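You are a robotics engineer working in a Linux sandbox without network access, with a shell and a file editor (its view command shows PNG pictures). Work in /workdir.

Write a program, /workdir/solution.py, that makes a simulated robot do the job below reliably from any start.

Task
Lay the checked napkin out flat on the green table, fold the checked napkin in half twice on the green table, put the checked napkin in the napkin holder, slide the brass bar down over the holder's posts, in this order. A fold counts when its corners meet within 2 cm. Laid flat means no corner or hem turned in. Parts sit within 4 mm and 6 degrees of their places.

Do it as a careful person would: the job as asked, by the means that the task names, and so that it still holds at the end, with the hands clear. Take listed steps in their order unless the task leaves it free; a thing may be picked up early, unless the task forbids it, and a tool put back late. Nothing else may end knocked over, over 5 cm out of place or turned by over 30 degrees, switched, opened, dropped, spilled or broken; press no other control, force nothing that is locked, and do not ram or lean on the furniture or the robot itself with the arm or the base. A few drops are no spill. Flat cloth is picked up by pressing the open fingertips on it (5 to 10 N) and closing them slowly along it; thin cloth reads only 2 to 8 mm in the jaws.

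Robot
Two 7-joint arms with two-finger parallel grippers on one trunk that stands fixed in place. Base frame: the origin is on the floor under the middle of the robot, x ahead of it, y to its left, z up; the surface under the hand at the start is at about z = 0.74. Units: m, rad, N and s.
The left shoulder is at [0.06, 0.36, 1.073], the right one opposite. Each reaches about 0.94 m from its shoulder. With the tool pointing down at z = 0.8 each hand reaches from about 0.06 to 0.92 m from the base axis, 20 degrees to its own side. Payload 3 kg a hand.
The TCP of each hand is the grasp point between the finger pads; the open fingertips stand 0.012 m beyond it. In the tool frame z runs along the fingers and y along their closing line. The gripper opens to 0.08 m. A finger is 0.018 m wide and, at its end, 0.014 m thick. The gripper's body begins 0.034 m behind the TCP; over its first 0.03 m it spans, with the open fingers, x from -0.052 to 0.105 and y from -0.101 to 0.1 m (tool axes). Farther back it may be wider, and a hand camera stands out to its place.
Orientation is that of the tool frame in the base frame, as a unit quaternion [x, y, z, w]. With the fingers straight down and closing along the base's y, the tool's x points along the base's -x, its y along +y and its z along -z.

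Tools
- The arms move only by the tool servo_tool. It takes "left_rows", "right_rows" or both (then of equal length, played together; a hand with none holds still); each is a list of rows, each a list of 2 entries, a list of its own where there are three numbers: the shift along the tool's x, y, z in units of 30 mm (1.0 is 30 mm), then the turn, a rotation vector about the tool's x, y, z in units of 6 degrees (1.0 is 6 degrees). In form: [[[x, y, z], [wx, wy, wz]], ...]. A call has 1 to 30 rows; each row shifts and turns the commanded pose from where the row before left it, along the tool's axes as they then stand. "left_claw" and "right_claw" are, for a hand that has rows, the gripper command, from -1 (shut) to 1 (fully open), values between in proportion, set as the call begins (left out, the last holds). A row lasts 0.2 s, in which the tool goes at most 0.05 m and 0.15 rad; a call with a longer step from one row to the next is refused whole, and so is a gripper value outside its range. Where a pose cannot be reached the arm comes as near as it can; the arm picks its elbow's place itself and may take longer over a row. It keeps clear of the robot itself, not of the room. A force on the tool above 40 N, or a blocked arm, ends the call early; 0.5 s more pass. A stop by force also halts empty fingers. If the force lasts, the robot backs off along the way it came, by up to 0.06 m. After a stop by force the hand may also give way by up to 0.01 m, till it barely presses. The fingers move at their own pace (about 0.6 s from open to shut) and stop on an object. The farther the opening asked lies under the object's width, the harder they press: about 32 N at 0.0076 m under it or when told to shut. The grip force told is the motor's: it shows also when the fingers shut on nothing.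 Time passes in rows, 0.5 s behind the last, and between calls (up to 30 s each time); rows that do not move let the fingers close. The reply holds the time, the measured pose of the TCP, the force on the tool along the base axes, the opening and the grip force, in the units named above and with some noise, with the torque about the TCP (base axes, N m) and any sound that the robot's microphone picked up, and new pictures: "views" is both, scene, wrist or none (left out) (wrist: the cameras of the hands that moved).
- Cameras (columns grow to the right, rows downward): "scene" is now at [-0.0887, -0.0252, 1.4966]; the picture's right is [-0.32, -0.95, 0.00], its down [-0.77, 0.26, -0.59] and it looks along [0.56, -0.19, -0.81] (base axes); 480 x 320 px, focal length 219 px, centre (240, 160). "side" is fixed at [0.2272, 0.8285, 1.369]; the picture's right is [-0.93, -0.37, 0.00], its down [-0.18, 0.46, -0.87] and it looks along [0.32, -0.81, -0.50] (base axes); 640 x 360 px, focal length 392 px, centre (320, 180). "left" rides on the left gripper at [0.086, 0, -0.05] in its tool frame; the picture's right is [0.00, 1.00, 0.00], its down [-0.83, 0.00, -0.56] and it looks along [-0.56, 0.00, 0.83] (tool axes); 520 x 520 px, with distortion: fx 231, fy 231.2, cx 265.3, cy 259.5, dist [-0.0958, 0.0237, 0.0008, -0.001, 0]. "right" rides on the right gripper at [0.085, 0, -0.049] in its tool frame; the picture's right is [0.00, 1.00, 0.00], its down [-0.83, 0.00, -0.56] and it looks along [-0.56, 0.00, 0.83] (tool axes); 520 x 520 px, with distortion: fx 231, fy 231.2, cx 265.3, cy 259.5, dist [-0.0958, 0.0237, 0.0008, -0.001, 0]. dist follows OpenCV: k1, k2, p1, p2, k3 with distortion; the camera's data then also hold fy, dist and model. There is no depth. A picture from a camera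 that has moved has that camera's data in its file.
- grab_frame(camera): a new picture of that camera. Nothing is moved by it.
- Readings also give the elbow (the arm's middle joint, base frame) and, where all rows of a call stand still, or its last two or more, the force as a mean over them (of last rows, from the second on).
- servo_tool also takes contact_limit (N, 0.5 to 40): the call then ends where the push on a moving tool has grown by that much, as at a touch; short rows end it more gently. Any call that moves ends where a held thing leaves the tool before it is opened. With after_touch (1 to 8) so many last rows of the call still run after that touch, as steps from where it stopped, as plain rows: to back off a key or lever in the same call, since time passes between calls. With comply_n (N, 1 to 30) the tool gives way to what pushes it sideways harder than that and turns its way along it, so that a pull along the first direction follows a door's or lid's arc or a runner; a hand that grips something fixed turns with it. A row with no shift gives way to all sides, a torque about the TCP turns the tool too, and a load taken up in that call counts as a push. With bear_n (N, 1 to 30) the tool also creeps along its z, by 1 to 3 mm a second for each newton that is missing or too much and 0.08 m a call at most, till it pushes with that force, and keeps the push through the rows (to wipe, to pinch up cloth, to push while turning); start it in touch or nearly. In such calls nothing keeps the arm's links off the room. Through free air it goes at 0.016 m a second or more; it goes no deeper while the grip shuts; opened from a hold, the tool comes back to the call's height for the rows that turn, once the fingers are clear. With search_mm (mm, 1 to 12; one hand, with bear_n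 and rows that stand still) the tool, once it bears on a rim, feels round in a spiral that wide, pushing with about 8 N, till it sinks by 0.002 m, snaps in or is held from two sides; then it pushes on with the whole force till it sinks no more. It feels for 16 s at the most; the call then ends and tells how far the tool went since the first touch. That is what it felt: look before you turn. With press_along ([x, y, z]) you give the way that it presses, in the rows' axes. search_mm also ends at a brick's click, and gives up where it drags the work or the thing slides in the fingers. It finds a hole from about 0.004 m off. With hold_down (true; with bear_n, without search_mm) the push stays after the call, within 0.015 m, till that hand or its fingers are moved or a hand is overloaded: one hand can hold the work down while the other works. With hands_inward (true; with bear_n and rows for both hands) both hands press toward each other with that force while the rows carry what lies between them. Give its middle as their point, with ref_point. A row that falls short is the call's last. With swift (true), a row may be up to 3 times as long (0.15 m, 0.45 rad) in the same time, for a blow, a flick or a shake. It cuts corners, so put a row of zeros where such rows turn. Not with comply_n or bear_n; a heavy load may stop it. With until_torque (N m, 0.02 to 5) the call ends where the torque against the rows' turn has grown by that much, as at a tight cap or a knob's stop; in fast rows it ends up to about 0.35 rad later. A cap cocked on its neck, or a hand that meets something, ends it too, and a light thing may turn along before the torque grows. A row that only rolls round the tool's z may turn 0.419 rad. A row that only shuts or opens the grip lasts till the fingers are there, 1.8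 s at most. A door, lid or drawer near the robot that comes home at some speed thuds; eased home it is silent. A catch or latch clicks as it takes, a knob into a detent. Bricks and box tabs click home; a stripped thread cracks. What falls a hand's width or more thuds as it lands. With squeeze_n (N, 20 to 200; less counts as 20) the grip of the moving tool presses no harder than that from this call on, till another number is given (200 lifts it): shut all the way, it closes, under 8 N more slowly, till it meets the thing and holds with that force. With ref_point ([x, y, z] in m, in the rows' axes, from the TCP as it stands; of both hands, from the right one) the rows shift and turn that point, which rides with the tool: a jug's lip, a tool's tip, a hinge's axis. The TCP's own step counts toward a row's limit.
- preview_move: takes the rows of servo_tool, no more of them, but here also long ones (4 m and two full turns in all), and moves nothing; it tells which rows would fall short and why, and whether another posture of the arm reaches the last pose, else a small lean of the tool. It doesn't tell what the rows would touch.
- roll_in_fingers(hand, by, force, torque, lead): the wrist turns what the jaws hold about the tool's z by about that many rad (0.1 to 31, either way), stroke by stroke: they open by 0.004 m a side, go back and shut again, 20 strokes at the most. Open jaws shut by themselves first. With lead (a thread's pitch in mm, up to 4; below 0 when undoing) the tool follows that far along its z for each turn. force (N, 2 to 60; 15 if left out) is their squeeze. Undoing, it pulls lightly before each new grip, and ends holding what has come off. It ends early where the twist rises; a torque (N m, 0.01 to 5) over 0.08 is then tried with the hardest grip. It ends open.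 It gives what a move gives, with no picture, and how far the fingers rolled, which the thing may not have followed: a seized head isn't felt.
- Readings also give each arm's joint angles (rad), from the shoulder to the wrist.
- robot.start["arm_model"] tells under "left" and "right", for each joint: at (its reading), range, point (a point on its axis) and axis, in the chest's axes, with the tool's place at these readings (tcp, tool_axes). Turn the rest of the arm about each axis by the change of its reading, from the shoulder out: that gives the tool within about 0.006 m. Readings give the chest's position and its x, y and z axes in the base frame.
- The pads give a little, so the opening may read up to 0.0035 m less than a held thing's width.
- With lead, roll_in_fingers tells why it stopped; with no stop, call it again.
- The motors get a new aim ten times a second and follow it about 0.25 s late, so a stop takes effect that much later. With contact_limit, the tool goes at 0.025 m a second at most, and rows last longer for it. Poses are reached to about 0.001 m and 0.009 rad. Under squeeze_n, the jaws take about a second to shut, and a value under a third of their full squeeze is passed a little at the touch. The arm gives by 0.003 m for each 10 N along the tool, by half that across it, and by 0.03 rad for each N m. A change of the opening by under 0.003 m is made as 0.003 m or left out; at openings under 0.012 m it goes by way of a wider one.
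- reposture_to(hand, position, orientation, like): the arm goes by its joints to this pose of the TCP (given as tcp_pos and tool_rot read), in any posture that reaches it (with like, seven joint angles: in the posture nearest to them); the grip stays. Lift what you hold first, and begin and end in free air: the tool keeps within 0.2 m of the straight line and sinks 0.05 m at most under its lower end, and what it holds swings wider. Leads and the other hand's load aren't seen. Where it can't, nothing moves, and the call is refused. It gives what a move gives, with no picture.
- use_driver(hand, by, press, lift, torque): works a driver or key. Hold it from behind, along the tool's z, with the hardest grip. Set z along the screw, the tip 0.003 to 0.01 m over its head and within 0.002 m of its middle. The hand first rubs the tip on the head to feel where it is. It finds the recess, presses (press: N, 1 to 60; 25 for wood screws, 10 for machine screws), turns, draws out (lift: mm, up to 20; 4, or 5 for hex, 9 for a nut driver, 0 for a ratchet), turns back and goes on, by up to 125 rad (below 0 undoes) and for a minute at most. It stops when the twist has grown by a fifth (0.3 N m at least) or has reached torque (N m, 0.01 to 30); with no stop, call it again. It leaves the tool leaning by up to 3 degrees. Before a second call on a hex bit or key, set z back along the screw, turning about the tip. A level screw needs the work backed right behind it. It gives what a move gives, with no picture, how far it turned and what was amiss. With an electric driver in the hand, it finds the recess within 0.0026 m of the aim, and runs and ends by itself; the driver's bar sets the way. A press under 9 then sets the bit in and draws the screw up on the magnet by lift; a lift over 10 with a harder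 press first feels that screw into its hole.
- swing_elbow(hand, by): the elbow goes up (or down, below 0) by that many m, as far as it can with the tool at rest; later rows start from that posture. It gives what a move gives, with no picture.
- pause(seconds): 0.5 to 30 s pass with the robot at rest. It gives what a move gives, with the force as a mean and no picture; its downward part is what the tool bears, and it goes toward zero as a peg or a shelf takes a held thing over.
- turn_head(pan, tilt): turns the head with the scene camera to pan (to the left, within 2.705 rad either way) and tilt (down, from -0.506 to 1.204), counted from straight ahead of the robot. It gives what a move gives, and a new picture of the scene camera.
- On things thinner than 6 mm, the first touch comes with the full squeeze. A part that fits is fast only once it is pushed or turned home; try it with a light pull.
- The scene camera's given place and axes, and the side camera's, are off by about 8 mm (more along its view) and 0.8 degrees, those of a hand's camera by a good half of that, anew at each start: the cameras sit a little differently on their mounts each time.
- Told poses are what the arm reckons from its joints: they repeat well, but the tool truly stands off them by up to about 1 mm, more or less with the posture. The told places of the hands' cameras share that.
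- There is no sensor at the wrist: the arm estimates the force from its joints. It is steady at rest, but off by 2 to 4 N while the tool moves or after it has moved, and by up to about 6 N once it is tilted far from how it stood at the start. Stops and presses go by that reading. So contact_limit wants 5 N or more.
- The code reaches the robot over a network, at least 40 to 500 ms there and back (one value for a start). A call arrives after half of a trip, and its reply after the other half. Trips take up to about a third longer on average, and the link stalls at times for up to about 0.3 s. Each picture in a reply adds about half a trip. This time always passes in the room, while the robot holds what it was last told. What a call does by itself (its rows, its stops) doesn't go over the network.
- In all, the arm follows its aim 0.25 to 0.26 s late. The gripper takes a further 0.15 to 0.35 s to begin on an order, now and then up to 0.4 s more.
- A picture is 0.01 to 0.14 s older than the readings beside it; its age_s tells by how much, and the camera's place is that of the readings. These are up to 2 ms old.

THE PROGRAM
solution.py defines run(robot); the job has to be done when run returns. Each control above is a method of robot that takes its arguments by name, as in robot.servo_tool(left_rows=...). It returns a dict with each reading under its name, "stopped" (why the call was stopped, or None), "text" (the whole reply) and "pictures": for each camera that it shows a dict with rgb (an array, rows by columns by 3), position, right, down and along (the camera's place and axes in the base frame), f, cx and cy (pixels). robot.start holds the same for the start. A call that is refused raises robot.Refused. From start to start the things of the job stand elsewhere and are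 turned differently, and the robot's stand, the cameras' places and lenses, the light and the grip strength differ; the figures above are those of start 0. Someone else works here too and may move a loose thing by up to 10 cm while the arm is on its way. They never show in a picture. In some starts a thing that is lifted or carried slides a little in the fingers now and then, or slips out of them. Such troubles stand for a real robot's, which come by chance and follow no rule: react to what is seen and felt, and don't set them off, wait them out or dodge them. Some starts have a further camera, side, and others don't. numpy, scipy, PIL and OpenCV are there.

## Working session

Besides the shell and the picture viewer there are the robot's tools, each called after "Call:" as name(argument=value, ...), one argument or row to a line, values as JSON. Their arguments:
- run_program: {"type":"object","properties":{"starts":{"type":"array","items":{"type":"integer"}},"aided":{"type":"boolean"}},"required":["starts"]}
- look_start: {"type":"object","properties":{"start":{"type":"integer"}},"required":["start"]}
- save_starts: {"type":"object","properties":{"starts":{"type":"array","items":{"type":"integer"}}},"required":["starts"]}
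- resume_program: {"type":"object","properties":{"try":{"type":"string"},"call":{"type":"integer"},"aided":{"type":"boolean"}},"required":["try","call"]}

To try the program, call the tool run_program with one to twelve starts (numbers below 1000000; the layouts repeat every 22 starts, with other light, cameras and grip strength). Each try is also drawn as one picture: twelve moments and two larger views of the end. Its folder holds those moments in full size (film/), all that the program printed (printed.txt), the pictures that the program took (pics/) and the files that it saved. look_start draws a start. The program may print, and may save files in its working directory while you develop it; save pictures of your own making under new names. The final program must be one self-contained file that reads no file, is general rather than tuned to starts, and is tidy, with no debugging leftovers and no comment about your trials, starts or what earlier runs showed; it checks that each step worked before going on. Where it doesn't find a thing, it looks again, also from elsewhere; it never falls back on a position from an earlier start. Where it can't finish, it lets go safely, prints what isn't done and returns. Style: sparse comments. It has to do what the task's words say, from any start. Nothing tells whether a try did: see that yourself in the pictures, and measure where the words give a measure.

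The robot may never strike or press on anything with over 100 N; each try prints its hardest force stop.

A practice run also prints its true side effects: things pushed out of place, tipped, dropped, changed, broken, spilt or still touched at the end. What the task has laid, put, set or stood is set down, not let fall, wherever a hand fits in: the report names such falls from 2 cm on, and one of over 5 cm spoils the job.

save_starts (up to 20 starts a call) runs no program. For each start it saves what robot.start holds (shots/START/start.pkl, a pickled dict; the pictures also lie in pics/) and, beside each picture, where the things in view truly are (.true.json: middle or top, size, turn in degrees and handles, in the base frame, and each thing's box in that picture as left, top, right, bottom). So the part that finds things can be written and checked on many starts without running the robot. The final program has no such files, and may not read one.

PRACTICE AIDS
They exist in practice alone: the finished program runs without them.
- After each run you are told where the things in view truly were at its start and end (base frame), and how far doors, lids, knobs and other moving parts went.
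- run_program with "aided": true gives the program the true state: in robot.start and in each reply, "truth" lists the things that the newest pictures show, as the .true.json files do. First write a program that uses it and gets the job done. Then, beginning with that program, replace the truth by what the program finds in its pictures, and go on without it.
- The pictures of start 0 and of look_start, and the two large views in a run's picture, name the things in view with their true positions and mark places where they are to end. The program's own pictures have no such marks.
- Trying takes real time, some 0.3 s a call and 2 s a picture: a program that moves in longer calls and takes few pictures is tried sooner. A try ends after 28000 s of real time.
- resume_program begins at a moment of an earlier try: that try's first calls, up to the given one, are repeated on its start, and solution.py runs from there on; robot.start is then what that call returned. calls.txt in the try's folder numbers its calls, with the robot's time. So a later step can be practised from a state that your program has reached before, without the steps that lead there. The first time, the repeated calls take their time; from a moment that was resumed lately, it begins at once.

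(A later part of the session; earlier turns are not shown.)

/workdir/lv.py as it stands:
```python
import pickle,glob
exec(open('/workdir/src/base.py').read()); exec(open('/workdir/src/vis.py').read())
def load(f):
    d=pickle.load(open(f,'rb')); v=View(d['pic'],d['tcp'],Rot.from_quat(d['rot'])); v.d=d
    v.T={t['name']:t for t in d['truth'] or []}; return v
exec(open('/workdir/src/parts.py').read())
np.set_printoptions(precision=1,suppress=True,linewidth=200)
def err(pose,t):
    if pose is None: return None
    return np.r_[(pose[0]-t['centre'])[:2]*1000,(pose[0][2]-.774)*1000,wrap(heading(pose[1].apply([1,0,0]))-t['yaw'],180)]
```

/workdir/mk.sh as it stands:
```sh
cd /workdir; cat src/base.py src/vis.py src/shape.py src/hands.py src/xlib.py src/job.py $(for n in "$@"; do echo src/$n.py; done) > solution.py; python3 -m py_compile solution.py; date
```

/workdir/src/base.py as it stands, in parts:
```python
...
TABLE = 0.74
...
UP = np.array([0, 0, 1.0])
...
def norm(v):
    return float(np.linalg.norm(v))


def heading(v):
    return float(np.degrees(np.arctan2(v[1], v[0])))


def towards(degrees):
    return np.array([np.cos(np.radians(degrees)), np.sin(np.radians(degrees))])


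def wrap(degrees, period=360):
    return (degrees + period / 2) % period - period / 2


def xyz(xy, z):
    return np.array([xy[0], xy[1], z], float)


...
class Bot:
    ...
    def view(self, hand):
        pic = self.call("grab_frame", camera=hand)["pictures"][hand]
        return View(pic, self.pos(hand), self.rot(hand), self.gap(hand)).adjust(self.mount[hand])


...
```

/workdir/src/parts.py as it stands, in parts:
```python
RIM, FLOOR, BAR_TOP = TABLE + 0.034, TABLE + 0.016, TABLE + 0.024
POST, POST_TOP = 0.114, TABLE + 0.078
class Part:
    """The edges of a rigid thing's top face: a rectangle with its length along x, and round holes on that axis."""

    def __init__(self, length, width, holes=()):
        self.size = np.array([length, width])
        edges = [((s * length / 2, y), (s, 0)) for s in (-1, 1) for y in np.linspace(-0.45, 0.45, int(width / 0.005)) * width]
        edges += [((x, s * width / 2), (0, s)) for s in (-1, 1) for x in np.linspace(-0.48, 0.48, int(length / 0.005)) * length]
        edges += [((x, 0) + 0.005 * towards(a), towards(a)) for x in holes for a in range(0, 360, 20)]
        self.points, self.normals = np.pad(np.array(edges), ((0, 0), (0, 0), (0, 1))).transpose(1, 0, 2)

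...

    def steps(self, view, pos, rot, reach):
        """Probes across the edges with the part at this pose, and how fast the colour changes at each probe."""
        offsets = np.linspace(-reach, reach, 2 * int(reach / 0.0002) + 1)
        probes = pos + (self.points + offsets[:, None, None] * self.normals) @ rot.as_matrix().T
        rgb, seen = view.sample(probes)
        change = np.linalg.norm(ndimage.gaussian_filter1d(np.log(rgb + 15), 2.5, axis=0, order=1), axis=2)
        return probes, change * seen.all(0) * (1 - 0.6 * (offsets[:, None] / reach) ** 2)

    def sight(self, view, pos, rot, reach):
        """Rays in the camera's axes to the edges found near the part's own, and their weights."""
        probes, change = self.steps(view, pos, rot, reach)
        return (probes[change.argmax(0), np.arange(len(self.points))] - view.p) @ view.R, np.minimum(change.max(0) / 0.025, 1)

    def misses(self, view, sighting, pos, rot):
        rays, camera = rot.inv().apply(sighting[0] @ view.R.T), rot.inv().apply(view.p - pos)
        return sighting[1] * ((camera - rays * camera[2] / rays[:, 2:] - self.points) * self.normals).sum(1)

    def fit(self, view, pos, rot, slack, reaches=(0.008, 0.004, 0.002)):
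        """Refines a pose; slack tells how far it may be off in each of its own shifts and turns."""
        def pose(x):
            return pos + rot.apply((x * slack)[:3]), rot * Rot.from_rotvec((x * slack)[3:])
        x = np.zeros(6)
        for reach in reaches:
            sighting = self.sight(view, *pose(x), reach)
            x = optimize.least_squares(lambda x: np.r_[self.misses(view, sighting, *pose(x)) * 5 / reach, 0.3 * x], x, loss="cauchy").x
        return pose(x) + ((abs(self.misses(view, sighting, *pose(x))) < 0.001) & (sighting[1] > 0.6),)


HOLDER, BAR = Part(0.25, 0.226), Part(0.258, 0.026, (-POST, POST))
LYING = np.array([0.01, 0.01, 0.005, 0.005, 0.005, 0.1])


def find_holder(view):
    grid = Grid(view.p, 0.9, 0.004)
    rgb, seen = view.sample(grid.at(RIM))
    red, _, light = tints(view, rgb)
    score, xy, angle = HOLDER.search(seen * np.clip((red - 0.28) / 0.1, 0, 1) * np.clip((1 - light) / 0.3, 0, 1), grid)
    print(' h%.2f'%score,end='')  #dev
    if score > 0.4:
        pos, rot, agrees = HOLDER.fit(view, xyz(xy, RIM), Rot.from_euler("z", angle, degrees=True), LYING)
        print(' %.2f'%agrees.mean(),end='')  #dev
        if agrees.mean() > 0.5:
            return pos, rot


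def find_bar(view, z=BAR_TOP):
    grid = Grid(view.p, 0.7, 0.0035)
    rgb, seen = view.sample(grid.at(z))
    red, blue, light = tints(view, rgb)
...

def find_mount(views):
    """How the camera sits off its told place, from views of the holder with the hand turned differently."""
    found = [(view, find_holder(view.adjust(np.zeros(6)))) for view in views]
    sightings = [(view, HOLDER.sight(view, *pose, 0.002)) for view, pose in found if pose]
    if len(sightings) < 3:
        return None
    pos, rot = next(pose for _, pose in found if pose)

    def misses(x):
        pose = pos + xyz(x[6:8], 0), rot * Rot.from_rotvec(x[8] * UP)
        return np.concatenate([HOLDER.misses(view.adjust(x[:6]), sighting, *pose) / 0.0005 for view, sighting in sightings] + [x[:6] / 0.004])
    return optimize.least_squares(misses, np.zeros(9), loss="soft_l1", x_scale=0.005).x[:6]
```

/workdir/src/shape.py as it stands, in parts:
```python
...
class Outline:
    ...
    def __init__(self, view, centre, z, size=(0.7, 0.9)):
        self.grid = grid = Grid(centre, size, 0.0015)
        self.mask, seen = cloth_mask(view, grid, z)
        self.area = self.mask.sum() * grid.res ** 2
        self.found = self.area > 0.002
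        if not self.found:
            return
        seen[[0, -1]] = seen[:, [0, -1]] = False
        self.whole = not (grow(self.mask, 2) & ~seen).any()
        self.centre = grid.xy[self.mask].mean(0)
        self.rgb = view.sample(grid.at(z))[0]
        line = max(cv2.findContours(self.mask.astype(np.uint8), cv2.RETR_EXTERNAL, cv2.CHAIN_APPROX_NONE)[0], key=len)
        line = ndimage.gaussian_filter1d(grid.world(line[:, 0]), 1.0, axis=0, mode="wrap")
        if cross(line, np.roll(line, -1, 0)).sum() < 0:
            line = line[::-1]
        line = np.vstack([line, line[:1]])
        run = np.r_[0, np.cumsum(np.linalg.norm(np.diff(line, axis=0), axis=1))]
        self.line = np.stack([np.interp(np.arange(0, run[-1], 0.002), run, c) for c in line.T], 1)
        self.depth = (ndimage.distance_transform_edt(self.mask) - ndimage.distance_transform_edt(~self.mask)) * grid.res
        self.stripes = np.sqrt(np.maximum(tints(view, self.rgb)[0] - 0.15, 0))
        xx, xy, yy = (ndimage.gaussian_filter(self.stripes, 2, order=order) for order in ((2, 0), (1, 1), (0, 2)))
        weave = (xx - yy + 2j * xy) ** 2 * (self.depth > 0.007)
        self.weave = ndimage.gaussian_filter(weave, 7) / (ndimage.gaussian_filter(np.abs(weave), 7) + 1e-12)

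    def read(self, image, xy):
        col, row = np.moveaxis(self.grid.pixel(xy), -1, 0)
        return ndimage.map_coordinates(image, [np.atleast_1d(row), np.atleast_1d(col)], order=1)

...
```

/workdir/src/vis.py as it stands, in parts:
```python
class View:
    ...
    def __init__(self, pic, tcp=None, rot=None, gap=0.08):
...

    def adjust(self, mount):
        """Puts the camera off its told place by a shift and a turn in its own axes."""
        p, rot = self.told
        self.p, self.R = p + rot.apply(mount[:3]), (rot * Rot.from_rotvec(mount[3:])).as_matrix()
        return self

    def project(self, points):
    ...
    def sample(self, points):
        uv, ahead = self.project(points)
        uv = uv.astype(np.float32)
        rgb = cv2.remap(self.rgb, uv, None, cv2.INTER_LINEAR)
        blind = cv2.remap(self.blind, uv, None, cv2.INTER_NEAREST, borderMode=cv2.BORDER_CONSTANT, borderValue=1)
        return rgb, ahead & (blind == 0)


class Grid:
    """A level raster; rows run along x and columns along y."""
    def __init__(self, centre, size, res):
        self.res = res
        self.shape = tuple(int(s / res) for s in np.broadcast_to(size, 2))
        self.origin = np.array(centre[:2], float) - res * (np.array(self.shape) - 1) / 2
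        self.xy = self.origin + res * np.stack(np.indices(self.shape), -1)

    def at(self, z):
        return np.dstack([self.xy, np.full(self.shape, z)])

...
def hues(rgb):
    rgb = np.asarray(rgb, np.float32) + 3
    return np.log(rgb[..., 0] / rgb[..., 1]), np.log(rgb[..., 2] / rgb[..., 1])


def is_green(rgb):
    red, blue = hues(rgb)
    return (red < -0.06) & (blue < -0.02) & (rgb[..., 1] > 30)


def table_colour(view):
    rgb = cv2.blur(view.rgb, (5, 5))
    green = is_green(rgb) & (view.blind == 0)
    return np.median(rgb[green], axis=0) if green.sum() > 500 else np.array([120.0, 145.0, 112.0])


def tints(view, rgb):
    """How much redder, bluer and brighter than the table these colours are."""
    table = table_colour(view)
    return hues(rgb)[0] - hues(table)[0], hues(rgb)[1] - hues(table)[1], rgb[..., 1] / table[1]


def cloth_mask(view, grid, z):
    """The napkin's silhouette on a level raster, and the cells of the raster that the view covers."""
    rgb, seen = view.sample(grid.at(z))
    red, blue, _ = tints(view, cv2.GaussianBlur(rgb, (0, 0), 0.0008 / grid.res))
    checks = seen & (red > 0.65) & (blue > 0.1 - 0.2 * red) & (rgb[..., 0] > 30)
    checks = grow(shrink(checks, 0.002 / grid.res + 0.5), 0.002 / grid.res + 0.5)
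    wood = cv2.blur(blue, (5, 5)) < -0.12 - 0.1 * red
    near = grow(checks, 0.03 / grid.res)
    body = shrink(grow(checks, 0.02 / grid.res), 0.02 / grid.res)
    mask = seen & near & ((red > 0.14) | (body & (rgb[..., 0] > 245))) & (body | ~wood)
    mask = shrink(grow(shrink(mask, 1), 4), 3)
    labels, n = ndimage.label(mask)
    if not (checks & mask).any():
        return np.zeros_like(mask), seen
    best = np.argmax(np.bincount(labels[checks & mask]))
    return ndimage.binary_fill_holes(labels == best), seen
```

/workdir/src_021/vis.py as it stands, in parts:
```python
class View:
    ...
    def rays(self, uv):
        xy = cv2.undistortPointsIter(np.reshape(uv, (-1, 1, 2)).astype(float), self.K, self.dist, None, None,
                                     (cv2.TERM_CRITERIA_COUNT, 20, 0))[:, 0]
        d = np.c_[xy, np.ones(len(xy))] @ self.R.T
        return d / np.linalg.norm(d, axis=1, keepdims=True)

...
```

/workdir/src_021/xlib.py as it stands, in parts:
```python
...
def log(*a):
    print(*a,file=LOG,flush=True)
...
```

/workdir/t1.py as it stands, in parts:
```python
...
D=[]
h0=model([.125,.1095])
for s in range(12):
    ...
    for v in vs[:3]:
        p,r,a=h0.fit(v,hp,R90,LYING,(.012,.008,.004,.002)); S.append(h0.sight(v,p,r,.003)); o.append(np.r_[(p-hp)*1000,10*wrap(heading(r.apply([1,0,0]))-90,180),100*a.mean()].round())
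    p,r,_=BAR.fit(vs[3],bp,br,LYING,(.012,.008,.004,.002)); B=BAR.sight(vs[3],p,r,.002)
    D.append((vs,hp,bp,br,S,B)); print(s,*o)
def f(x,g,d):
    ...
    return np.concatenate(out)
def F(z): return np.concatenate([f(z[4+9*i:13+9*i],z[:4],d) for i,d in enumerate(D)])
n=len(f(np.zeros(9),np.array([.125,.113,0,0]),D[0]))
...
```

View /workdir/v/a.png

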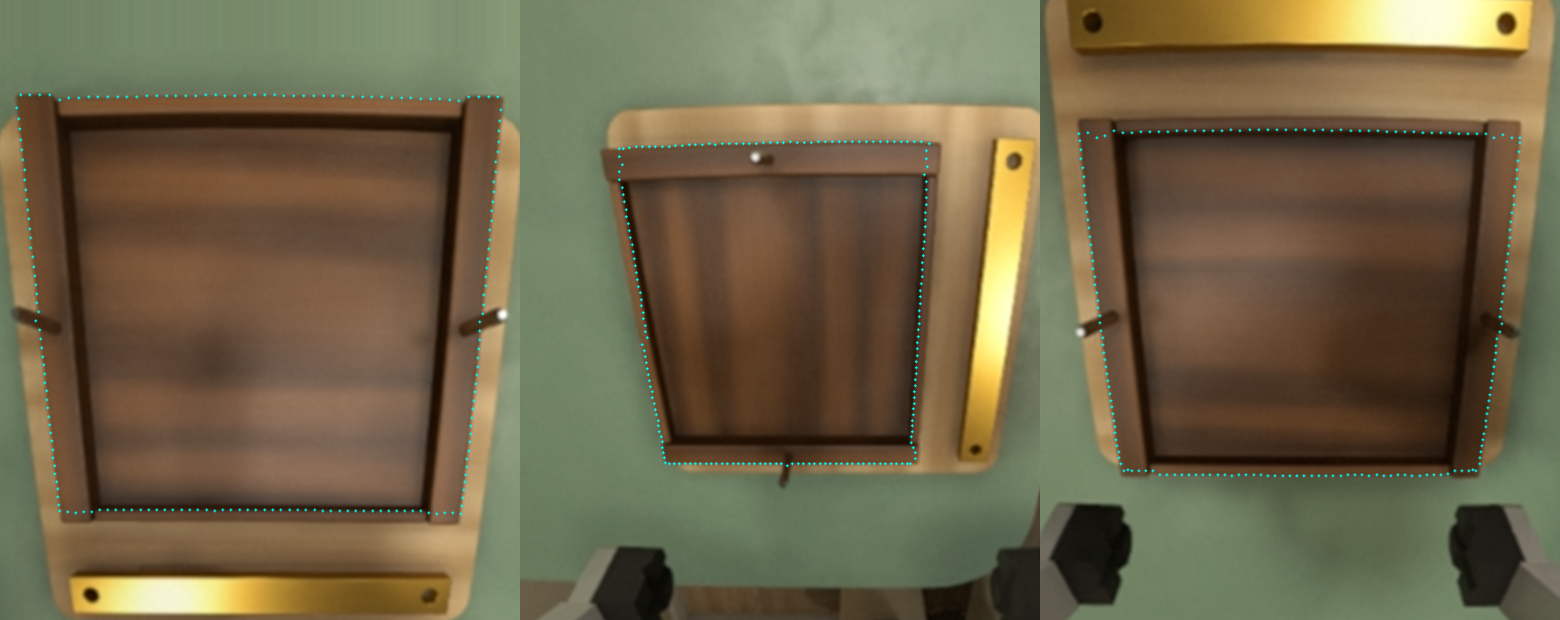

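```bash
cd /workdir && python3 - <<'EOF'
s=open('src/parts.py').read()
s=s.replace("np.linalg.norm(ndimage.gaussian_filter1d(np.log(rgb + 15), 2.5, axis=0, order=1), axis=2)","np.linalg.norm(ndimage.gaussian_filter1d(rgb * [0.5, 1, 1], 2.5, axis=0, order=1), axis=2)")
s=s.replace("change.max(0) / 0.025","change.max(0) / 1.5").replace("0.6 * (offsets","0.4 * (offsets")
open('src/parts.py','w').write(s)
EOF
sed -i 's/\[.125,.1095\]/[.125,.112]/; s/(.012,.008,.004,.002)/(.012,.006,.003)/g' t1.py; time python3 t1.py
```

```text
0 [ -4.   5. -13.  -1.  95.] [  1.   4. -20.  -5.  79.] [  2.  -4. -13.  -0.  94.]
1 [-1.  1. -6.  3. 94.] [ -2.  -0. -13.  -2.  78.] [-1. -1. -7.  4. 93.]
2 [-0.  5. -5. -5. 95.] [  2.  -0. -13. -10.  79.] [-1. -4. -6. -6. 93.]
3 [ -3.   2. -12.   5.  74.] [-1. 10. -9.  4. 94.] [  6.  -0. -17.   4.  63.]
4 [ -5.  -2. -13.  -6.  94.] [ -0.   5. -12.  -5.  96.] [  5.  -0. -14.  -5.  94.]
5 [-0.  5. -9.  4. 72.] [  1.   7. -15.  -1.  83.] [  6.  -3. -14.   4.  63.]
6 [-2. -3. -2. -3. 95.] [-3. -1. -8. -9. 75.] [ 1.  1. -6. -3. 61.]
7 [-2. -1. -3. -7. 95.] [ -2.  -2. -10. -11.  81.] [ 1. -1. -8. -6. 61.]
8 [-1.  6. -6.  6. 95.] [  5.   1. -12.   2.  83.] [  3.  -5. -11.   6.  63.]
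9 [ -2.  -3. -14.   3.  94.] [-5.  5. -7.  9. 77.] [ -1.   5. -14.   2.  93.]
10 [  3. -14.  -3.   2.  59.] [-5.  4. -8.  3. 97.] [ 1.  4. -9.  3. 93.]
11 [ 1.  2.  5. -4. 95.] [ 2. -3. -1. -9. 78.] [ 0. -2.  1. -4. 59.]
[123.5 114.    0.7 -10.4] 1.032218771599822
0 [  6.3   0.3 -10.4] [-0.5 -3.8 -0.5] [-1.5  0.9] 0.85
1 [ 1.3 -2.  -3.4] [-6. -1.  3.] [-2.   0.4] 0.82
2 [ 5.   1.1 -1.8] [ 0.1 -0.4 -2.4] [-1.2  1.4] 1.21
3 [-0.1 -0.5 -9.3] [ 4.7 -0.9  6. ] [-1.8 -0.1] 1.39
4 [ -4.5  -5.2 -11.5] [-8.   8.1 -5.6] [ 1.4 -0.8] 1.01
5 [ 2.8 -2.2 -7.8] [ 0.7 -0.3  5.3] [-0.6 -0.2] 1.47
6 [-3.9  0.5  0.6] [ 2.   5.6 -3.7] [-0.1  0.3] 1.22
7 [-0.8 -3.1 -1.4] [-5.9  3.8 -7.2] [-0.3  0.3] 1.1
8 [ 2.  -1.1 -4. ] [-3.5  4.6  7.7] [1.8 0.7] 1.06
9 [-0.6  2.6 -9.9] [ 0.1 -8.2  1. ] [-1.2 -2. ] 1.11
10 [-3.6  0.1 -5.1] [ 0.4 -1.3  3.8] [-0.5 -1. ] 0.75
11 [-1.8 -3.3  7.2] [-3.9  8.2 -0.8] [0.9 0.2] 0.91
real	0m8.590s
user	0m10.872s
sys	0m0.218s
```

```bash
cd /workdir && cat > t2.py <<'EOF'
src=open('t1.py').read(); exec(src[:src.index('def F(z)')].replace('; print(s,*o)',''))
ims=[]
for s,i in ((3,0),(3,2),(1,1)):
    v,sg=D[s][0][i],D[s][4][i]
    im=cv2.resize(v.rgb.astype(np.uint8),None,fx=2,fy=2,interpolation=cv2.INTER_CUBIC); uv=v.project(v.p+sg[0]@v.R.T)[0]*2+.5
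    for p in uv: cv2.circle(im,tuple(p.round().astype(int).tolist()),1,(0,255,255),-1)
    c=uv.mean(0); ims.append(cv2.getRectSubPix(im,(520,500),tuple(c.tolist())))
cv2.imwrite('v/a.png',np.hstack(ims[:3])[:,:,::-1])
EOF
time python3 t2.py
```

```text
real	0m1.556s
user	0m1.589s
sys	0m0.172s
```

View /workdir/v/a.png

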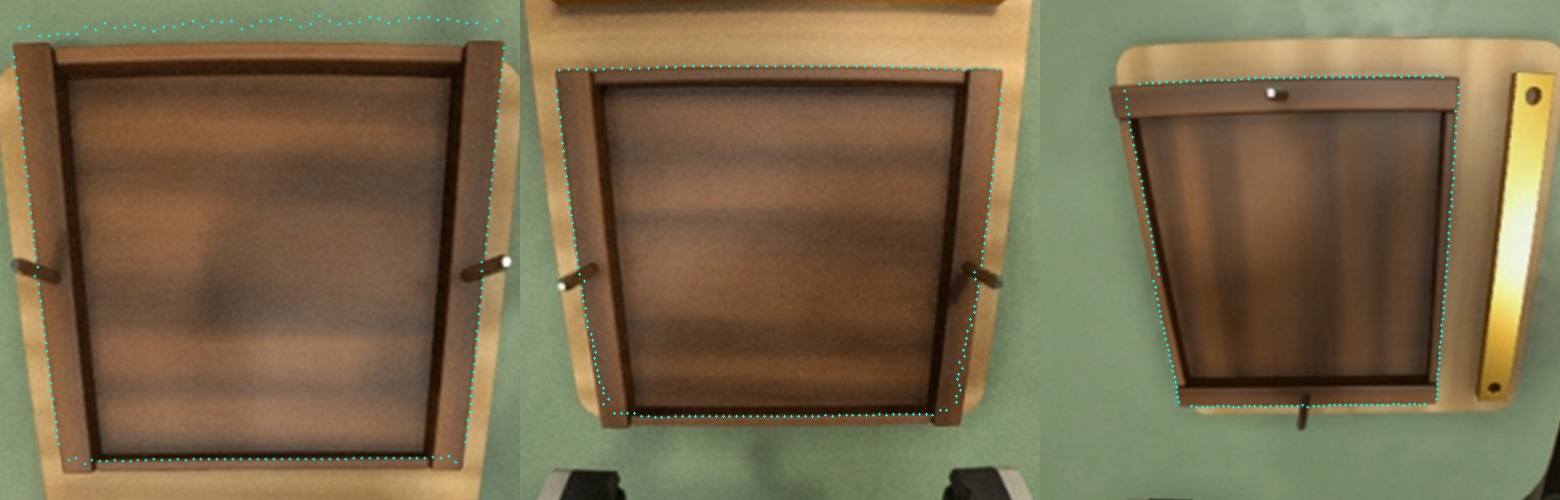

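```bash
cd /workdir && python3 - <<'EOF'
s=open('src/parts.py').read()
s=s.replace("def __init__(self, length, width, holes=()):\n        self.size = np.array([length, width])","def __init__(self, length, width, channels, holes=()):\n        self.size, self.channels = (length, width), np.array(channels).T")
s=s.replace("gaussian_filter1d(rgb * [0.5, 1, 1], 2.5","gaussian_filter1d(rgb / view.table @ self.channels, 2.5")
s=s.replace("change.max(0) / 1.5","change.max(0) / 0.005")
s=s.replace("np.r_[self.misses(view, sighting, *pose(x)) * 5 / reach, 0.3 * x], x, loss=\"cauchy\").x","np.r_[np.arcsinh(self.misses(view, sighting, *pose(x)) * 4 / reach), x], x).x")
s=s.replace("HOLDER, BAR = Part(0.25, 0.226), Part(0.258, 0.026, (-POST, POST))","HOLDER = Part(0.25, 0.226, [(-0.55, 1, 0)])\nBAR = Part(0.258, 0.026, np.eye(3) / 3, (-POST, POST))")
s=s.replace("LYING = np.array([0.01, 0.01, 0.005, 0.005, 0.005, 0.1])","LYING = np.array([0.02, 0.02, 0.005, 0.003, 0.003, 0.1])")
s=s.replace("tints(view, rgb)","view.tints(rgb)")
open('src/parts.py','w').write(s)
s=open('src/vis.py').read()
i=s.index('def table_colour'); k=s.index('def cloth_mask')
s=s[:i]+s[k:]
s=s.replace('''    def adjust(self''','''        smooth = cv2.blur(self.rgb, (5, 5))
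        green = is_green(smooth) & (self.blind == 0)
        self.table = np.median(smooth[green], axis=0) if green.sum() > 500 else np.array([120.0, 145.0, 112.0])

    def tints(self, rgb):
        """How much redder, bluer and brighter than the table these colours are."""
        (red, blue), (red0, blue0) = hues(rgb), hues(self.table)
        return red - red0, blue - blue0, rgb[..., 1] / self.table[1]

    def adjust(self''').replace("] = 1\n\n        smooth","] = 1\n        smooth").replace("tints(view, cv2","view.tints(cv2")
open('src/vis.py','w').write(s)
s=open('src/shape.py').read().replace("tints(view, self.rgb)","view.tints(self.rgb)"); open('src/shape.py','w').write(s)
EOF
time python3 t1.py
```

```text
0 [ -5.   5. -13.  -1.  96.] [  3.   5. -13.  -0.  97.] [  1.  -4. -13.  -0.  94.]
1 [-1.  2. -5.  3. 95.] [ 0.  1. -6.  3. 96.] [-1. -1. -7.  4. 93.]
2 [-1.  5. -6. -5. 95.] [ 4.  1. -6. -5. 95.] [-1. -3. -6. -6. 94.]
3 [ -3.   1. -11.   4.  71.] [ -1.  10. -10.   4.  94.] [  6.  -0. -12.   4.  92.]
4 [ -5.  -2. -13.  -6.  96.] [ -1.   5. -13.  -5.  96.] [  5.  -0. -14.  -5.  94.]
5 [-0.  4. -9.  4. 69.] [ 3.  8. -8.  4. 95.] [ 6. -3. -9.  4. 92.]
6 [-2. -3. -2. -3. 95.] [-1.  0. -1. -4. 97.] [ 0. -0. -2. -3. 93.]
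7 [-2. -1. -3. -7. 95.] [-0. -0. -3. -6. 97.] [ 0. -1. -3. -6. 93.]
8 [-1.  6. -6.  6. 95.] [ 6.  3. -5.  6. 96.] [ 2. -5. -6.  6. 93.]
9 [ -2.  -4. -14.   3.  96.] [ -7.   4. -14.   3.  97.] [ -1.   5. -14.   2.  92.]
10 [-3. -3. -9.  3. 95.] [-5.  4. -8.  3. 97.] [ 1.  4. -9.  3. 93.]
11 [ 0.  2.  5. -4. 95.] [ 3. -2.  5. -5. 96.] [-1. -2.  5. -4. 91.]
[124.3 113.7  -1.2  -8.3] 0.8769674006642754
0 [  5.4   0.7 -10.8] [ 0.4 -2.4  0.5] [-1.3  0.7] 0.79
1 [ 0.2 -1.8 -3.8] [-5.5  0.6  4.3] [-1.7  0.3] 0.61
2 [ 3.5  2.1 -2.3] [ 1.7  1.7 -0.9] [-0.6  1.5] 1.21
3 [ 3.1 -0.6 -9.2] [ 5.7 -5.8  3.5] [-2.7 -0.9] 1.08
4 [ -2.9  -4.2 -11.6] [-5.9  5.3 -6.6] [ 1.  -0.8] 1.02
5 [ 2.  -3.7 -7.5] [0.1 1.2 5.8] [-0.2 -1.8] 0.78
6 [-3.9 -0.3  0.9] [ 2.2  6.3 -4.4] [-0.3 -0.5] 1.04
7 [-0.4 -2.6 -0.7] [-3.3  3.7 -7.9] [-0.7 -0.3] 0.79
8 [ 3.6 -1.  -2.7] [-1.   2.2  6.4] [ 1.2 -2.5] 1.05
9 [  1.9   4.1 -10.3] [  2.5 -12.6   0.6] [-1.8 -1.2] 1.03
10 [-2.5  0.2 -6.1] [ 0.9 -3.2  3. ] [-1.2  0.4] 0.61
11 [-1.1 -2.   8.4] [ 0.2  7.1 -1.3] [ 0.7 -0.2] 0.7
real	0m7.624s
user	0m9.635s
sys	0m0.237s
```

```bash
cd /workdir && python3 - <<'EOF'
s=open('src/parts.py').read()
i=s.index('    def __init__(self, length'); k=s.index('    def steps(')
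s=s[:i]+'''    def __init__(self, length, width, channels, holes=(), sunk=0.0):
        self.size, self.channels = (length, width), np.array(channels).T
        edges = [((s * length / 2, y, 0), (s, 0, 0)) for s in (-1, 1) for y in np.linspace(-0.45, 0.45, int(width / 0.005)) * width]
        edges += [((x, s * width / 2, -sunk), (0, s, 0)) for s in (-1, 1) for x in np.linspace(-0.4, 0.4, 40) * length]
        edges += [(xyz((x, 0) + 0.005 * towards(a), 0), xyz(towards(a), 0)) for x in holes for a in range(0, 360, 20)]
        self.points, self.normals = np.array(edges).transpose(1, 0, 2)

    def search(self, view, likeness, grid, z):
        """The pose at which the rectangle covers the likeness and meets edges best, if it does so well."""
        x, y = (np.indices((81, 81)) - 40) * grid.res
        best = (0, None, None)
        for angle in range(0, 180, 3):
            c, s = towards(angle)
            out = np.maximum(abs(c * x + s * y) - self.size[0] / 2, abs(c * y - s * x) - self.size[1] / 2)
            within, around = (out < 0) & (out > -0.013), (out > 0) & (out < 0.012)
            score = cv2.filter2D(likeness, -1, within / within.sum() - around / around.sum(), borderType=cv2.BORDER_CONSTANT)
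            if score.max() > best[0]:
                best = score.max(), grid.xy.reshape(-1, 2)[score.argmax()], angle
        if best[0] < 0.3:
            return None
        fits = [self.fit(view, xyz(best[1], z), Rot.from_euler("z", best[2] + turn, degrees=True), LYING) for turn in (0, 90)]
        pos, rot, agrees = max(fits, key=lambda fit: fit[2].mean())
        log('   part %.2f %.2f' % (best[0], agrees.mean()), pos, heading(rot.apply([1, 0, 0])))  #dev
        return (pos, rot) if agrees.mean() > 0.65 else None

'''+s[k:]
s=s.replace("(camera - rays * camera[2] / rays[:, 2:] - self.points)","(camera + rays * (self.points - camera)[:, 2:] / rays[:, 2:] - self.points)")
s=s.replace("[(-0.55, 1, 0)])","[(-0.58, 1, 0)], sunk=0.007)").replace("Part(0.25, 0.226,","Part(0.249, 0.226,")
i=s.index('def find_holder'); k=s.index('def find_mount')
s=s[:i]+'''def find_holder(view):
    grid = Grid(view.p, 0.9, 0.004)
    rgb, seen = view.sample(grid.at(RIM))
    red, _, light = view.tints(rgb)
    return HOLDER.search(view, seen * np.clip((red - 0.28) / 0.1, 0, 1) * np.clip((1 - light) / 0.3, 0, 1), grid, RIM)


def find_bar(view, z=BAR_TOP):
    grid = Grid(view.p, 0.7, 0.0035)
    rgb, seen = view.sample(grid.at(z))
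    red, blue, light = view.tints(rgb)
    brass = np.clip((-0.25 - blue) / 0.2, 0, 1) * (light > 0.35) * (red < 0.55) + np.clip((light - 1.2) / 0.2, 0, 1)
    return BAR.search(view, seen * np.minimum(brass, 1), grid, z)


'''+s[k:]
s=s.replace('''    pos, rot = next(pose for _, pose in found if pose)

    def misses(x):
        pose = pos + xyz(x[6:8], 0), rot * Rot.from_rotvec(x[8] * UP)
        return np.concatenate([HOLDER.misses(view.adjust(x[:6]), sighting, *pose) / 0.0005 for view, sighting in sightings] + [x[:6] / 0.004])
    return optimize.least_squares(misses, np.zeros(9), loss="soft_l1", x_scale=0.005).x[:6]''','''    first = next(pose for _, pose in found if pose)

    def misses(x):
        terms = [x[:6] / [0.003, 0.003, 0.006, 0.005, 0.005, 0.005]]
        for view, sighting, (pos, rot) in sightings:
            turn = x[8] + wrap(heading(first[1].apply([1, 0, 0])) - heading(rot.apply([1, 0, 0])), 180) * np.pi / 180
            pose = xyz(first[0][:2] + x[6:8], RIM), Rot.from_euler("z", np.radians(heading(rot.apply([1, 0, 0]))) + turn)
            terms.append(0.25 * np.arcsinh(HOLDER.misses(view.adjust(x[:6]), sighting, *pose) / 0.001))
        return np.concatenate(terms)
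    return optimize.least_squares(misses, np.zeros(9), x_scale=0.005).x[:6]''').replace("sightings = [(view, HOLDER.sight(view, *pose, 0.002)) for view, pose in found if pose]","sightings = [(view, HOLDER.sight(view, *pose, 0.002), pose) for view, pose in found if pose]")
open('src/parts.py','w').write(s)
EOF
echo "AG=[]
def log(*a): AG.append(a[0][8:])" >> lv.py
cat > t3.py <<'EOF'
exec(open('/workdir/lv.py').read())
for s in range(12):
    vs=[load(f'runs/044_start{s}/v0{i}.pkl') for i in range(4)]; T=vs[2].T; AG.clear()
    m=find_mount(vs[:3]); print(s,'mount',m[:3]*1000,np.degrees(m[3:])*10,'H',*[err(find_holder(v.adjust(m)),T['napkin holder']) for v in vs[:3]],'B',*[err(find_bar(v.adjust(m)),T['brass bar']) for v in vs[3:]],min(AG),min(a[5:] for a in AG))
EOF
time python3 t3.py
```

```text
0 mount [ 3.7 -1.4 -0.8] [2.4 1.6 1.1] H [-21.5   9.4  -0.3  89.8] [-22.5   9.    2.1  90. ] [-8.2  7.3  2.4  0.1] B [ -1.3  -4.1 -10.9  -0.1] 0.56 0.96 0.74
1 mount [ 0.8 -0.1 -4. ] [-3.1  1.   0.5] H [-1.2  0.3  0.3  0.3] [-1.   0.3  0.4  0.3] [-0.5  0.4 -0.4  0.4] B [ -1.9   0.9 -10.7   0.5] 0.61 0.99 0.93
2 mount [ 3.1  0.9 -3.3] [-1.5  2.1  0.5] H [-0.7  1.   0.  -0.5] [-0.5  0.9  0.2 -0.5] [-0.6  0.8 -0.2 -0.5] B [ -0.6   1.6 -10.3  -0.4] 0.62 0.99 0.92
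3 mount [0.2 1.9 0.7] [-0.9  0.5  0.2] H [-32.    9.4   0.1 -89.7] [-1.4 12.3 -6.4  0.3] [11.   6.3  2.9  0.3] B [ -1.7   5.4 -10.    0.4] 0.57 0.96 0.69
4 mount [ -1.3  -1.5 -11.6] [-1.6  0.2 -0.7] H [-0.1 -1.   0.  -0.5] [ 1.1 -0.9 -0.1 -0.5] [ 0.9 -1.3 -0.6 -0.4] B [  0.7  -0.2 -10.6  -0.7] 0.51 0.99 0.72
5 mount [-1.7  1.2  3.3] [-0.7 -0.2 -0.1] H [-29.7  15.    0.1 -89.6] [-15.9  17.9   5.2 -89.6] [1.5 2.1 3.6 0.4] B [  4.4   4.1 -10.4   0.2] 0.53 0.74 0.69
6 mount [-1.8 -0.7  0.2] [ 1.4  1.7 -0. ] H [-0.7 -1.6 -0.3 -0.2] [-0.3 -1.5  0.8 -0.3] [-1.  -0.9  0.  -0.3] B [ -1.3  -0.6 -10.3   0.1] 0.72 0.98 0.94
7 mount [-0.1 -1.2 -1.2] [-1.3  0.8  0.1] H [-0.6 -1.4  0.  -0.7] [-0.1 -1.5  0.4 -0.7] [-0.1 -1.2 -0.  -0.6] B [ -0.8   0.  -10.2  -0.1] 0.71 0.97 0.97
8 mount [ 4.8 -0.3 -3.7] [-0.6  1.3  0.8] H [ 0.7  0.7 -0.1  0.6] [0.7 0.5 0.6 0.5] [ 0.8  0.2 -0.3  0.5] B [  1.    0.1 -10.8   0.5] 0.64 0.96 0.93
9 mount [-3.7  0.9 -0.3] [ 2.3 -1.7 -0.2] H [-22.   10.2  -0.9 -89.7] [-22.4   9.9   1.7 -89.8] [-21.2  -9.   -0.7 -89.7] B [ -0.1  -4.4 -11.1   0.2] 0.55 0.72 0.66
10 mount [-3.7 -0.6 -5.9] [-0.9 -0.9 -1.3] H [-1.   1.6 -1.1  0.4] [ 0.1  0.7 -0.3  0.3] [-0.6  0.2 -1.2  0.4] B [ -0.4   0.8 -11.2   0.3] 0.57 0.72 0.71
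11 mount [ 1.1 -1.6  7.5] [-0.   2.5  0.2] H [-0.1 -0.1  0.  -0.3] [ 0.7  0.1  0.7 -0.4] [ 0.1  0.2 -0.1 -0.3] B [ -0.    0.2 -10.   -0.2] 0.69 0.95 0.94
real	0m15.542s
user	0m15.585s
sys	0m0.116s
```

```bash
cd /workdir && python3 - <<'EOF'
s=open('src/parts.py').read()
s=s.replace("change = np.linalg.norm(ndimage.gaussian_filter1d(rgb / view.table @ self.channels, 2.5, axis=0, order=1), axis=2)","change = np.linalg.norm(ndimage.gaussian_filter1d(rgb / view.table @ self.channels, 3, axis=0, order=1).clip(0), axis=2)")
s=s.replace("np.eye(3) / 3","np.r_[np.eye(3), -np.eye(3)] / 3").replace("change.max(0) / 0.005","change.max(0) / 0.008")
s=s.replace("((abs(self.misses(view, sighting, *pose(x))) < 0.001) & (sighting[1] > 0.6),)","(sighting[1] * (abs(self.misses(view, sighting, *pose(x))) < 0.001),)")
s=s.replace('''        fits = [self.fit(view, xyz(best[1], z), Rot.from_euler("z", best[2] + turn, degrees=True), LYING) for turn in (0, 90)]''','''        fits = [self.fit(view, view.p + scale * (xyz(best[1], z) - view.p), Rot.from_euler("z", best[2] + turn, degrees=True), LYING)
                for turn in (0, 90) for scale in (0.97, 1, 1.04)]''').replace("reaches=(0.008, 0.004, 0.002)","reaches=(0.012, 0.006, 0.003)")
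s=s.replace("x[:6] / [0.003, 0.003, 0.006, 0.005, 0.005, 0.005]","x[:6] / [0.004, 0.004, 0.008, 0.008, 0.008, 0.008]").replace("0.25 * np.arcsinh","0.5 * np.arcsinh")
open('src/parts.py','w').write(s)
EOF
time python3 t3.py
```

```text
0 mount [ 4.5 -0.  -0.4] [ 4.8 -0.7  5.7] H [-21.5   8.7  -0.1  89.3] [-22.4   8.4   2.   89.4] [ -1.    0.9 -10.9  -0.5] B None 0.55 0.93 0.64
1 mount [-0.4 -1.8 -4.5] [-5.9  2.5  2.2] H [-0.8  0.3 -0.   0.2] [-0.9  0.2  0.3  0.2] [-0.7  0.3 -0.1  0.3] B [ -1.5   0.5 -10.6   0.3] 0.61 0.96 0.92
2 mount [ 2.5  0.4 -3.5] [-2.3  3.2  0.4] H [-0.6  1.  -0.1 -0.5] [-0.5  0.9  0.2 -0.4] [-0.6  0.9 -0.1 -0.5] B [ -0.4   1.5 -10.3  -0.4] 0.62 0.98 0.89
3 mount [-6.9  5.1  1.9] [-2.4 -1.7 -0.6] H [-36.2  17.8  -0.  -89.7] [ 7.2 16.5 -5.3  0.3] [12.9 -8.1 -9.7  0.5] B [  6.3  14.9 -19.7   0.5] 0.56 0.95 0.93
4 mount [ -1.8  -3.4 -12.4] [-4.8  1.7 -1.9] H [ 0.4 -1.   0.  -0.3] [ 0.8 -1.   0.4 -0.3] [ 0.5 -1.  -0.  -0.3] B [  0.7  -0.7 -10.1  -0.6] 0.51 0.97 0.95
5 mount [-6.6  3.6  4.3] [-2.1 -1.5 -0.5] H [-33.1  20.7  -0.1 -89.7] [10.9 14.3 -6.5  0.3] [ 11.8 -10.3  -9.8   0.5] B [ 10.2  12.7 -20.1   0.4] 0.56 0.91 0.89
6 mount [-4.  -0.5  0.3] [ 1.9  5.9 -1.1] H [-0.8 -1.1 -0.2  0. ] [-0.5 -1.2  0.4 -0.1] [-0.8 -1.   0.1 -0. ] B [ -0.5  -0.6 -10.2   0.3] 0.71 0.97 0.93
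7 mount [-1.1 -2.3 -1.5] [-3.2  2.5  0.5] H [-0.4 -1.2 -0.2 -0.7] [-0.1 -1.5  0.4 -0.6] [-0.2 -1.2  0.1 -0.6] B [ -0.5  -0.2 -10.2  -0.1] 0.71 0.96 0.96
8 mount [ 5.4 -0.5 -3.8] [-0.8  0.1  2. ] H [ 0.8  0.5 -0.1  0.4] [0.8 0.3 0.6 0.4] [ 0.8  0.2 -0.1  0.4] B [  0.7   0.  -10.7   0.4] 0.64 0.92 0.92
9 mount [-4.3  3.4  0.4] [ 6.2 -0.8  0.4] H [-22.5  10.2  -0.5 -89.7] [-22.5  10.    1.3 -89.8] [-20.8  -9.1  -1.  -89.8] B [  0.    1.2 -20.7   0.3] 0.54 0.88 0.88
10 mount [-3.5 -0.5 -6.9] [-1.1 -0.5  0.6] H [-0.8  0.7 -0.1  0.2] [-0.6  0.3  0.6  0.2] [-0.6  0.8 -0.2  0.3] B [ -0.9   0.6 -10.2   0.1] 0.57 0.97 0.91
11 mount [-0.4 -1.9  7.4] [-0.5  5.7 -1.5] H [ 0.1  0.2 -0.1 -0. ] [ 0.5  0.3  0.5 -0.1] [ 0.1  0.3  0.  -0. ] B [ 0.6  0.1 -9.9  0. ] 0.69 0.92 0.91
real	0m22.359s
user	0m22.249s
sys	0m0.121s
```

```bash
cd /workdir && cat > src/parts.py <<'EOF'


RIM, FLOOR, BAR_TOP = TABLE + 0.034, TABLE + 0.016, TABLE + 0.024
POST, POST_TOP = 0.114, TABLE + 0.078
LYING = np.array([0.02, 0.02, 0.005, 0.003, 0.003, 0.1])


def level(degrees):
    return Rot.from_euler("z", degrees, degrees=True)


def walnut(red, blue, light):
    return np.clip((red - 0.28) / 0.1, 0, 1) * np.clip((1 - light) / 0.3, 0, 1)


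def brass(red, blue, light):
    return np.maximum(np.clip((-0.25 - blue) / 0.2, 0, 1) * (light > 0.35) * (red < 0.55), np.clip((light - 1.2) / 0.2, 0, 1))


class Part:
    """The edges of a rigid thing's top face: a rectangle with its length along x, and round holes on that axis."""

    def __init__(self, length, width, likeness, channels, holes=(), sunk=0.0):
        self.size, self.likeness, self.channels = (length, width), likeness, np.array(channels).T
        edges = [((s * length / 2, y, 0), (s, 0, 0)) for s in (-1, 1) for y in np.linspace(-0.45, 0.45, int(width / 0.005)) * width]
        edges += [((x, s * width / 2, -sunk), (0, s, 0)) for s in (-1, 1) for x in np.linspace(-0.4, 0.4, 40) * length]
        edges += [(xyz((x, 0) + 0.005 * towards(a), 0), xyz(-towards(a), 0)) for x in holes for a in range(0, 360, 20)]
        self.points, self.normals = np.array(edges).transpose(1, 0, 2)

    def probe(self, view, pos, rot, offsets):
        places = pos + (self.points + np.reshape(offsets, (-1, 1, 1)) * self.normals) @ rot.as_matrix().T
        return (places,) + view.sample(places)

    def sight(self, view, pos, rot, reach):
        """Rays in the camera's axes to the edges found near the part's own, and their weights."""
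        offsets = np.linspace(-reach, reach, 2 * int(reach / 0.0002) + 1)
        places, rgb, seen = self.probe(view, pos, rot, offsets)
        change = np.linalg.norm(ndimage.gaussian_filter1d(rgb / view.table @ self.channels, 3, axis=0, order=1).clip(0), axis=2)
        change *= seen.all(0) * (1 - 0.4 * (offsets[:, None] / reach) ** 2)
        return (places[change.argmax(0), np.arange(len(self.points))] - view.p) @ view.R, np.minimum(change.max(0) / 0.008, 1)

    def misses(self, view, sighting, pos, rot):
        rays, camera = rot.inv().apply(sighting[0] @ view.R.T), rot.inv().apply(view.p - pos)
        return sighting[1] * ((camera + rays * (self.points - camera)[:, 2:] / rays[:, 2:] - self.points) * self.normals).sum(1)

    def fit(self, view, pos, rot, slack, reaches=(0.012, 0.006, 0.003)):
        """Refines a pose, which may be off by slack in its own shifts and turns; also tells how well each edge point agrees."""
        def pose(x):
            return pos + rot.apply((x * slack)[:3]), rot * Rot.from_rotvec((x * slack)[3:])
        x = np.zeros(6)
        for reach in reaches:
            sighting = self.sight(view, *pose(x), reach)
            x = optimize.least_squares(lambda x: np.r_[np.arcsinh(self.misses(view, sighting, *pose(x)) * 4 / reach), x], x).x
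        return pose(x) + (sighting[1] * (abs(self.misses(view, sighting, *pose(x))) < 0.001),)

    def find(self, view, z):
        """The middle of the top face and the heading of its length, if the part lies in view at about this height."""
        grid = Grid(view.p, 0.9, 0.004)
        rgb, seen = view.sample(grid.at(z))
        likeness = seen * self.likeness(*view.tints(rgb))
        x, y = (np.indices((81, 81)) - 40) * grid.res
        best = (-1, None, None)
        for angle in range(0, 180, 3):
            c, s = towards(angle)
            out = np.maximum(abs(c * x + s * y) - self.size[0] / 2, abs(c * y - s * x) - self.size[1] / 2)
            within, around = (out < 0) & (out > -0.013), (out > 0) & (out < 0.012)
            score = cv2.filter2D(likeness, -1, within / within.sum() - around / around.sum(), borderType=cv2.BORDER_CONSTANT)
            best = max(best, (score.max(), xyz(grid.xy.reshape(-1, 2)[score.argmax()], z), angle), key=lambda entry: entry[0])
        found = []
        for turn in (0, 90):
            for scale in (0.97, 1, 1.04):
                pos, rot, agrees = self.fit(view, view.p + scale * (best[1] - view.p), level(best[2] + turn), LYING)
                within, around = self.likeness(*view.tints(self.probe(view, pos, rot, (-0.003, 0.003))[1])).mean(1)
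                found.append((agrees.mean() * (within - around), pos, wrap(heading(rot.apply([1, 0, 0])) - 90, 180) + 90))
        score, pos, angle = max(found, key=lambda entry: entry[0])
        log('   part %.2f %.2f' % (best[0], score), pos, angle)  #dev
        return (pos, angle) if min(score, best[0]) > 0.3 else None


HOLDER = Part(0.249, 0.226, walnut, [(-0.58, 1, 0)], sunk=0.007)
BAR = Part(0.258, 0.026, brass, np.r_[np.eye(3), -np.eye(3)] / 3, holes=(-POST, POST))


def find_mount(views):
    """How the camera sits off its told place, from views of the holder out of different poses of the hand."""
    found = [(view, HOLDER.find(view.adjust(np.zeros(6)), RIM)) for view in views]
    sightings = [(view, HOLDER.sight(view, pose[0], level(pose[1]), 0.002)) for view, pose in found if pose]
    if len(sightings) < 3:
        return None
    pos, angle = next(pose for _, pose in found if pose)

    def misses(x):
        pose = xyz(pos[:2] + x[6:8], RIM), level(angle + np.degrees(x[8]))
        terms = [0.5 * np.arcsinh(HOLDER.misses(view.adjust(x[:6]), sighting, *pose) / 0.001) for view, sighting in sightings]
        return np.concatenate(terms + [x[:6] / [0.004, 0.004, 0.008, 0.008, 0.008, 0.008]])
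    return optimize.least_squares(misses, np.zeros(9), x_scale=0.005).x[:6]
EOF
sed -i 's/heading(pose\[1\].apply(\[1,0,0\]))/pose[1]/' lv.py; sed -i 's/find_holder(v.adjust(m))/HOLDER.find(v.adjust(m),RIM)/; s/find_bar(v.adjust(m))/BAR.find(v.adjust(m),BAR_TOP)/' t3.py; time python3 t3.py
```

```text
0 mount [ 4.5 -0.1 -0.4] [ 4.7 -0.8  5.9] H [-21.5   8.7  -0.1  89.3] [-22.4   8.4   1.9  89.4] [ -1.    0.9 -10.8  -0.5] B [ -1.8  -4.4 -11.5  -0.6] 0.55 0.70 0.55
1 mount [ 0.1 -1.3 -4.3] [-5.   1.8  1.8] H [-0.8  0.3  0.1  0.2] [-0.8  0.1  0.3  0.2] [-0.7  0.3 -0.2  0.3] B [ -1.6   0.5 -10.7   0.4] 0.61 0.74 0.71
2 mount [ 2.7  0.5 -3.4] [-2.1  3.   0.4] H [-0.6  1.  -0.  -0.5] [-0.5  0.9  0.3 -0.4] [-0.6  0.9 -0.1 -0.5] B [ -0.4   1.5 -10.3  -0.4] 0.62 0.85 0.76
3 mount [-7.6  2.5  1. ] [-0.6 -0.5  0. ] H [-32.6  17.8   0.  -89.7] [ 7.1 12.8 -6.3  0.3] [ 9.3 -8.1 -9.8  0.4] B [  6.5  11.4 -19.8   0.5] 0.57 0.65 0.65
4 mount [ -2.   -3.  -12.3] [-4.   2.  -1.4] H [ 0.4 -1.   0.1 -0.4] [ 0.8 -1.1  0.2 -0.4] [ 0.5 -1.  -0.1 -0.3] B [  0.8  -0.6 -10.2  -0.6] 0.51 0.86 0.72
5 mount [-7.5  2.7  3.8] [-1.3 -0.4  0.1] H [-31.6  20.9   0.1 -89.7] [ -9.9  19.7   5.8 -89.6] [ 10.4 -10.5  -9.7   0.4] B [ 10.4   5.8 -10.2   0.3] 0.54 0.62 0.49
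6 mount [-4.  -0.3  0.3] [ 2.   5.8 -1.4] H [-0.8 -1.1 -0.2  0. ] [-0.5 -1.2  0.5 -0. ] [-0.8 -0.9  0.2 -0. ] B [ -0.5  -0.5 -10.2   0.3] 0.71 0.80 0.77
7 mount [-1.1 -1.9 -1.3] [-2.4  2.4  0.3] H [-0.4 -1.2 -0.1 -0.6] [-0.1 -1.5  0.3 -0.6] [-0.2 -1.2  0.  -0.6] B [ -0.5  -0.2 -10.2  -0.1] 0.71 0.80 0.80
8 mount [ 5.2 -0.3 -3.7] [-0.4  0.5  2.1] H [ 0.8  0.5 -0.1  0.4] [0.7 0.2 0.5 0.4] [ 0.8  0.2 -0.2  0.4] B [  0.8   0.1 -10.7   0.4] 0.64 0.73 0.71
9 mount [-4.5  3.4  0.4] [ 6.3 -0.6  0.5] H [-22.6  10.2  -0.6 -89.7] [-22.5  10.    1.2 -89.8] [ -0.6   0.7 -11.3   0.1] B [  0.1   1.2 -20.6   0.3] 0.54 0.74 0.63
10 mount [-3.7 -0.4 -6.9] [-0.9 -0.1  0.5] H [-0.8  0.7 -0.1  0.2] [-0.7  0.3  0.5  0.2] [-0.6  0.8 -0.1  0.3] B [ -0.9   0.6 -10.2   0.1] 0.57 0.86 0.74
11 mount [-0.5 -1.6  7.5] [-0.   5.8 -1.6] H [ 0.1  0.3 -0.  -0. ] [ 0.5  0.3  0.4 -0.1] [ 0.1  0.3 -0.  -0. ] B [ 0.6  0.1 -9.9  0. ] 0.69 0.71 0.70
real	0m21.716s
user	0m21.783s
sys	0m0.116s
```

```bash
cd /workdir && python3 - <<'EOF'
exec(open('/workdir/lv.py').read())
rows=[]
for s,i in ((0,0),(3,0),(5,1),(9,2)):
    v=load(f'runs/044_start{s}/v0{i}.pkl'); g=Grid(v.p,.6,.002); rgb,seen=v.sample(g.at(RIM)); t=v.tints(rgb)
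    rows.append(np.dstack([walnut(*t)*255,brass(*t)*255,rgb[...,1]*.5])*seen[...,None])
cv2.imwrite('v/a.png',np.hstack(rows)[:,:,::-1].astype(np.uint8))
EOF
```

```text
(no output)
```

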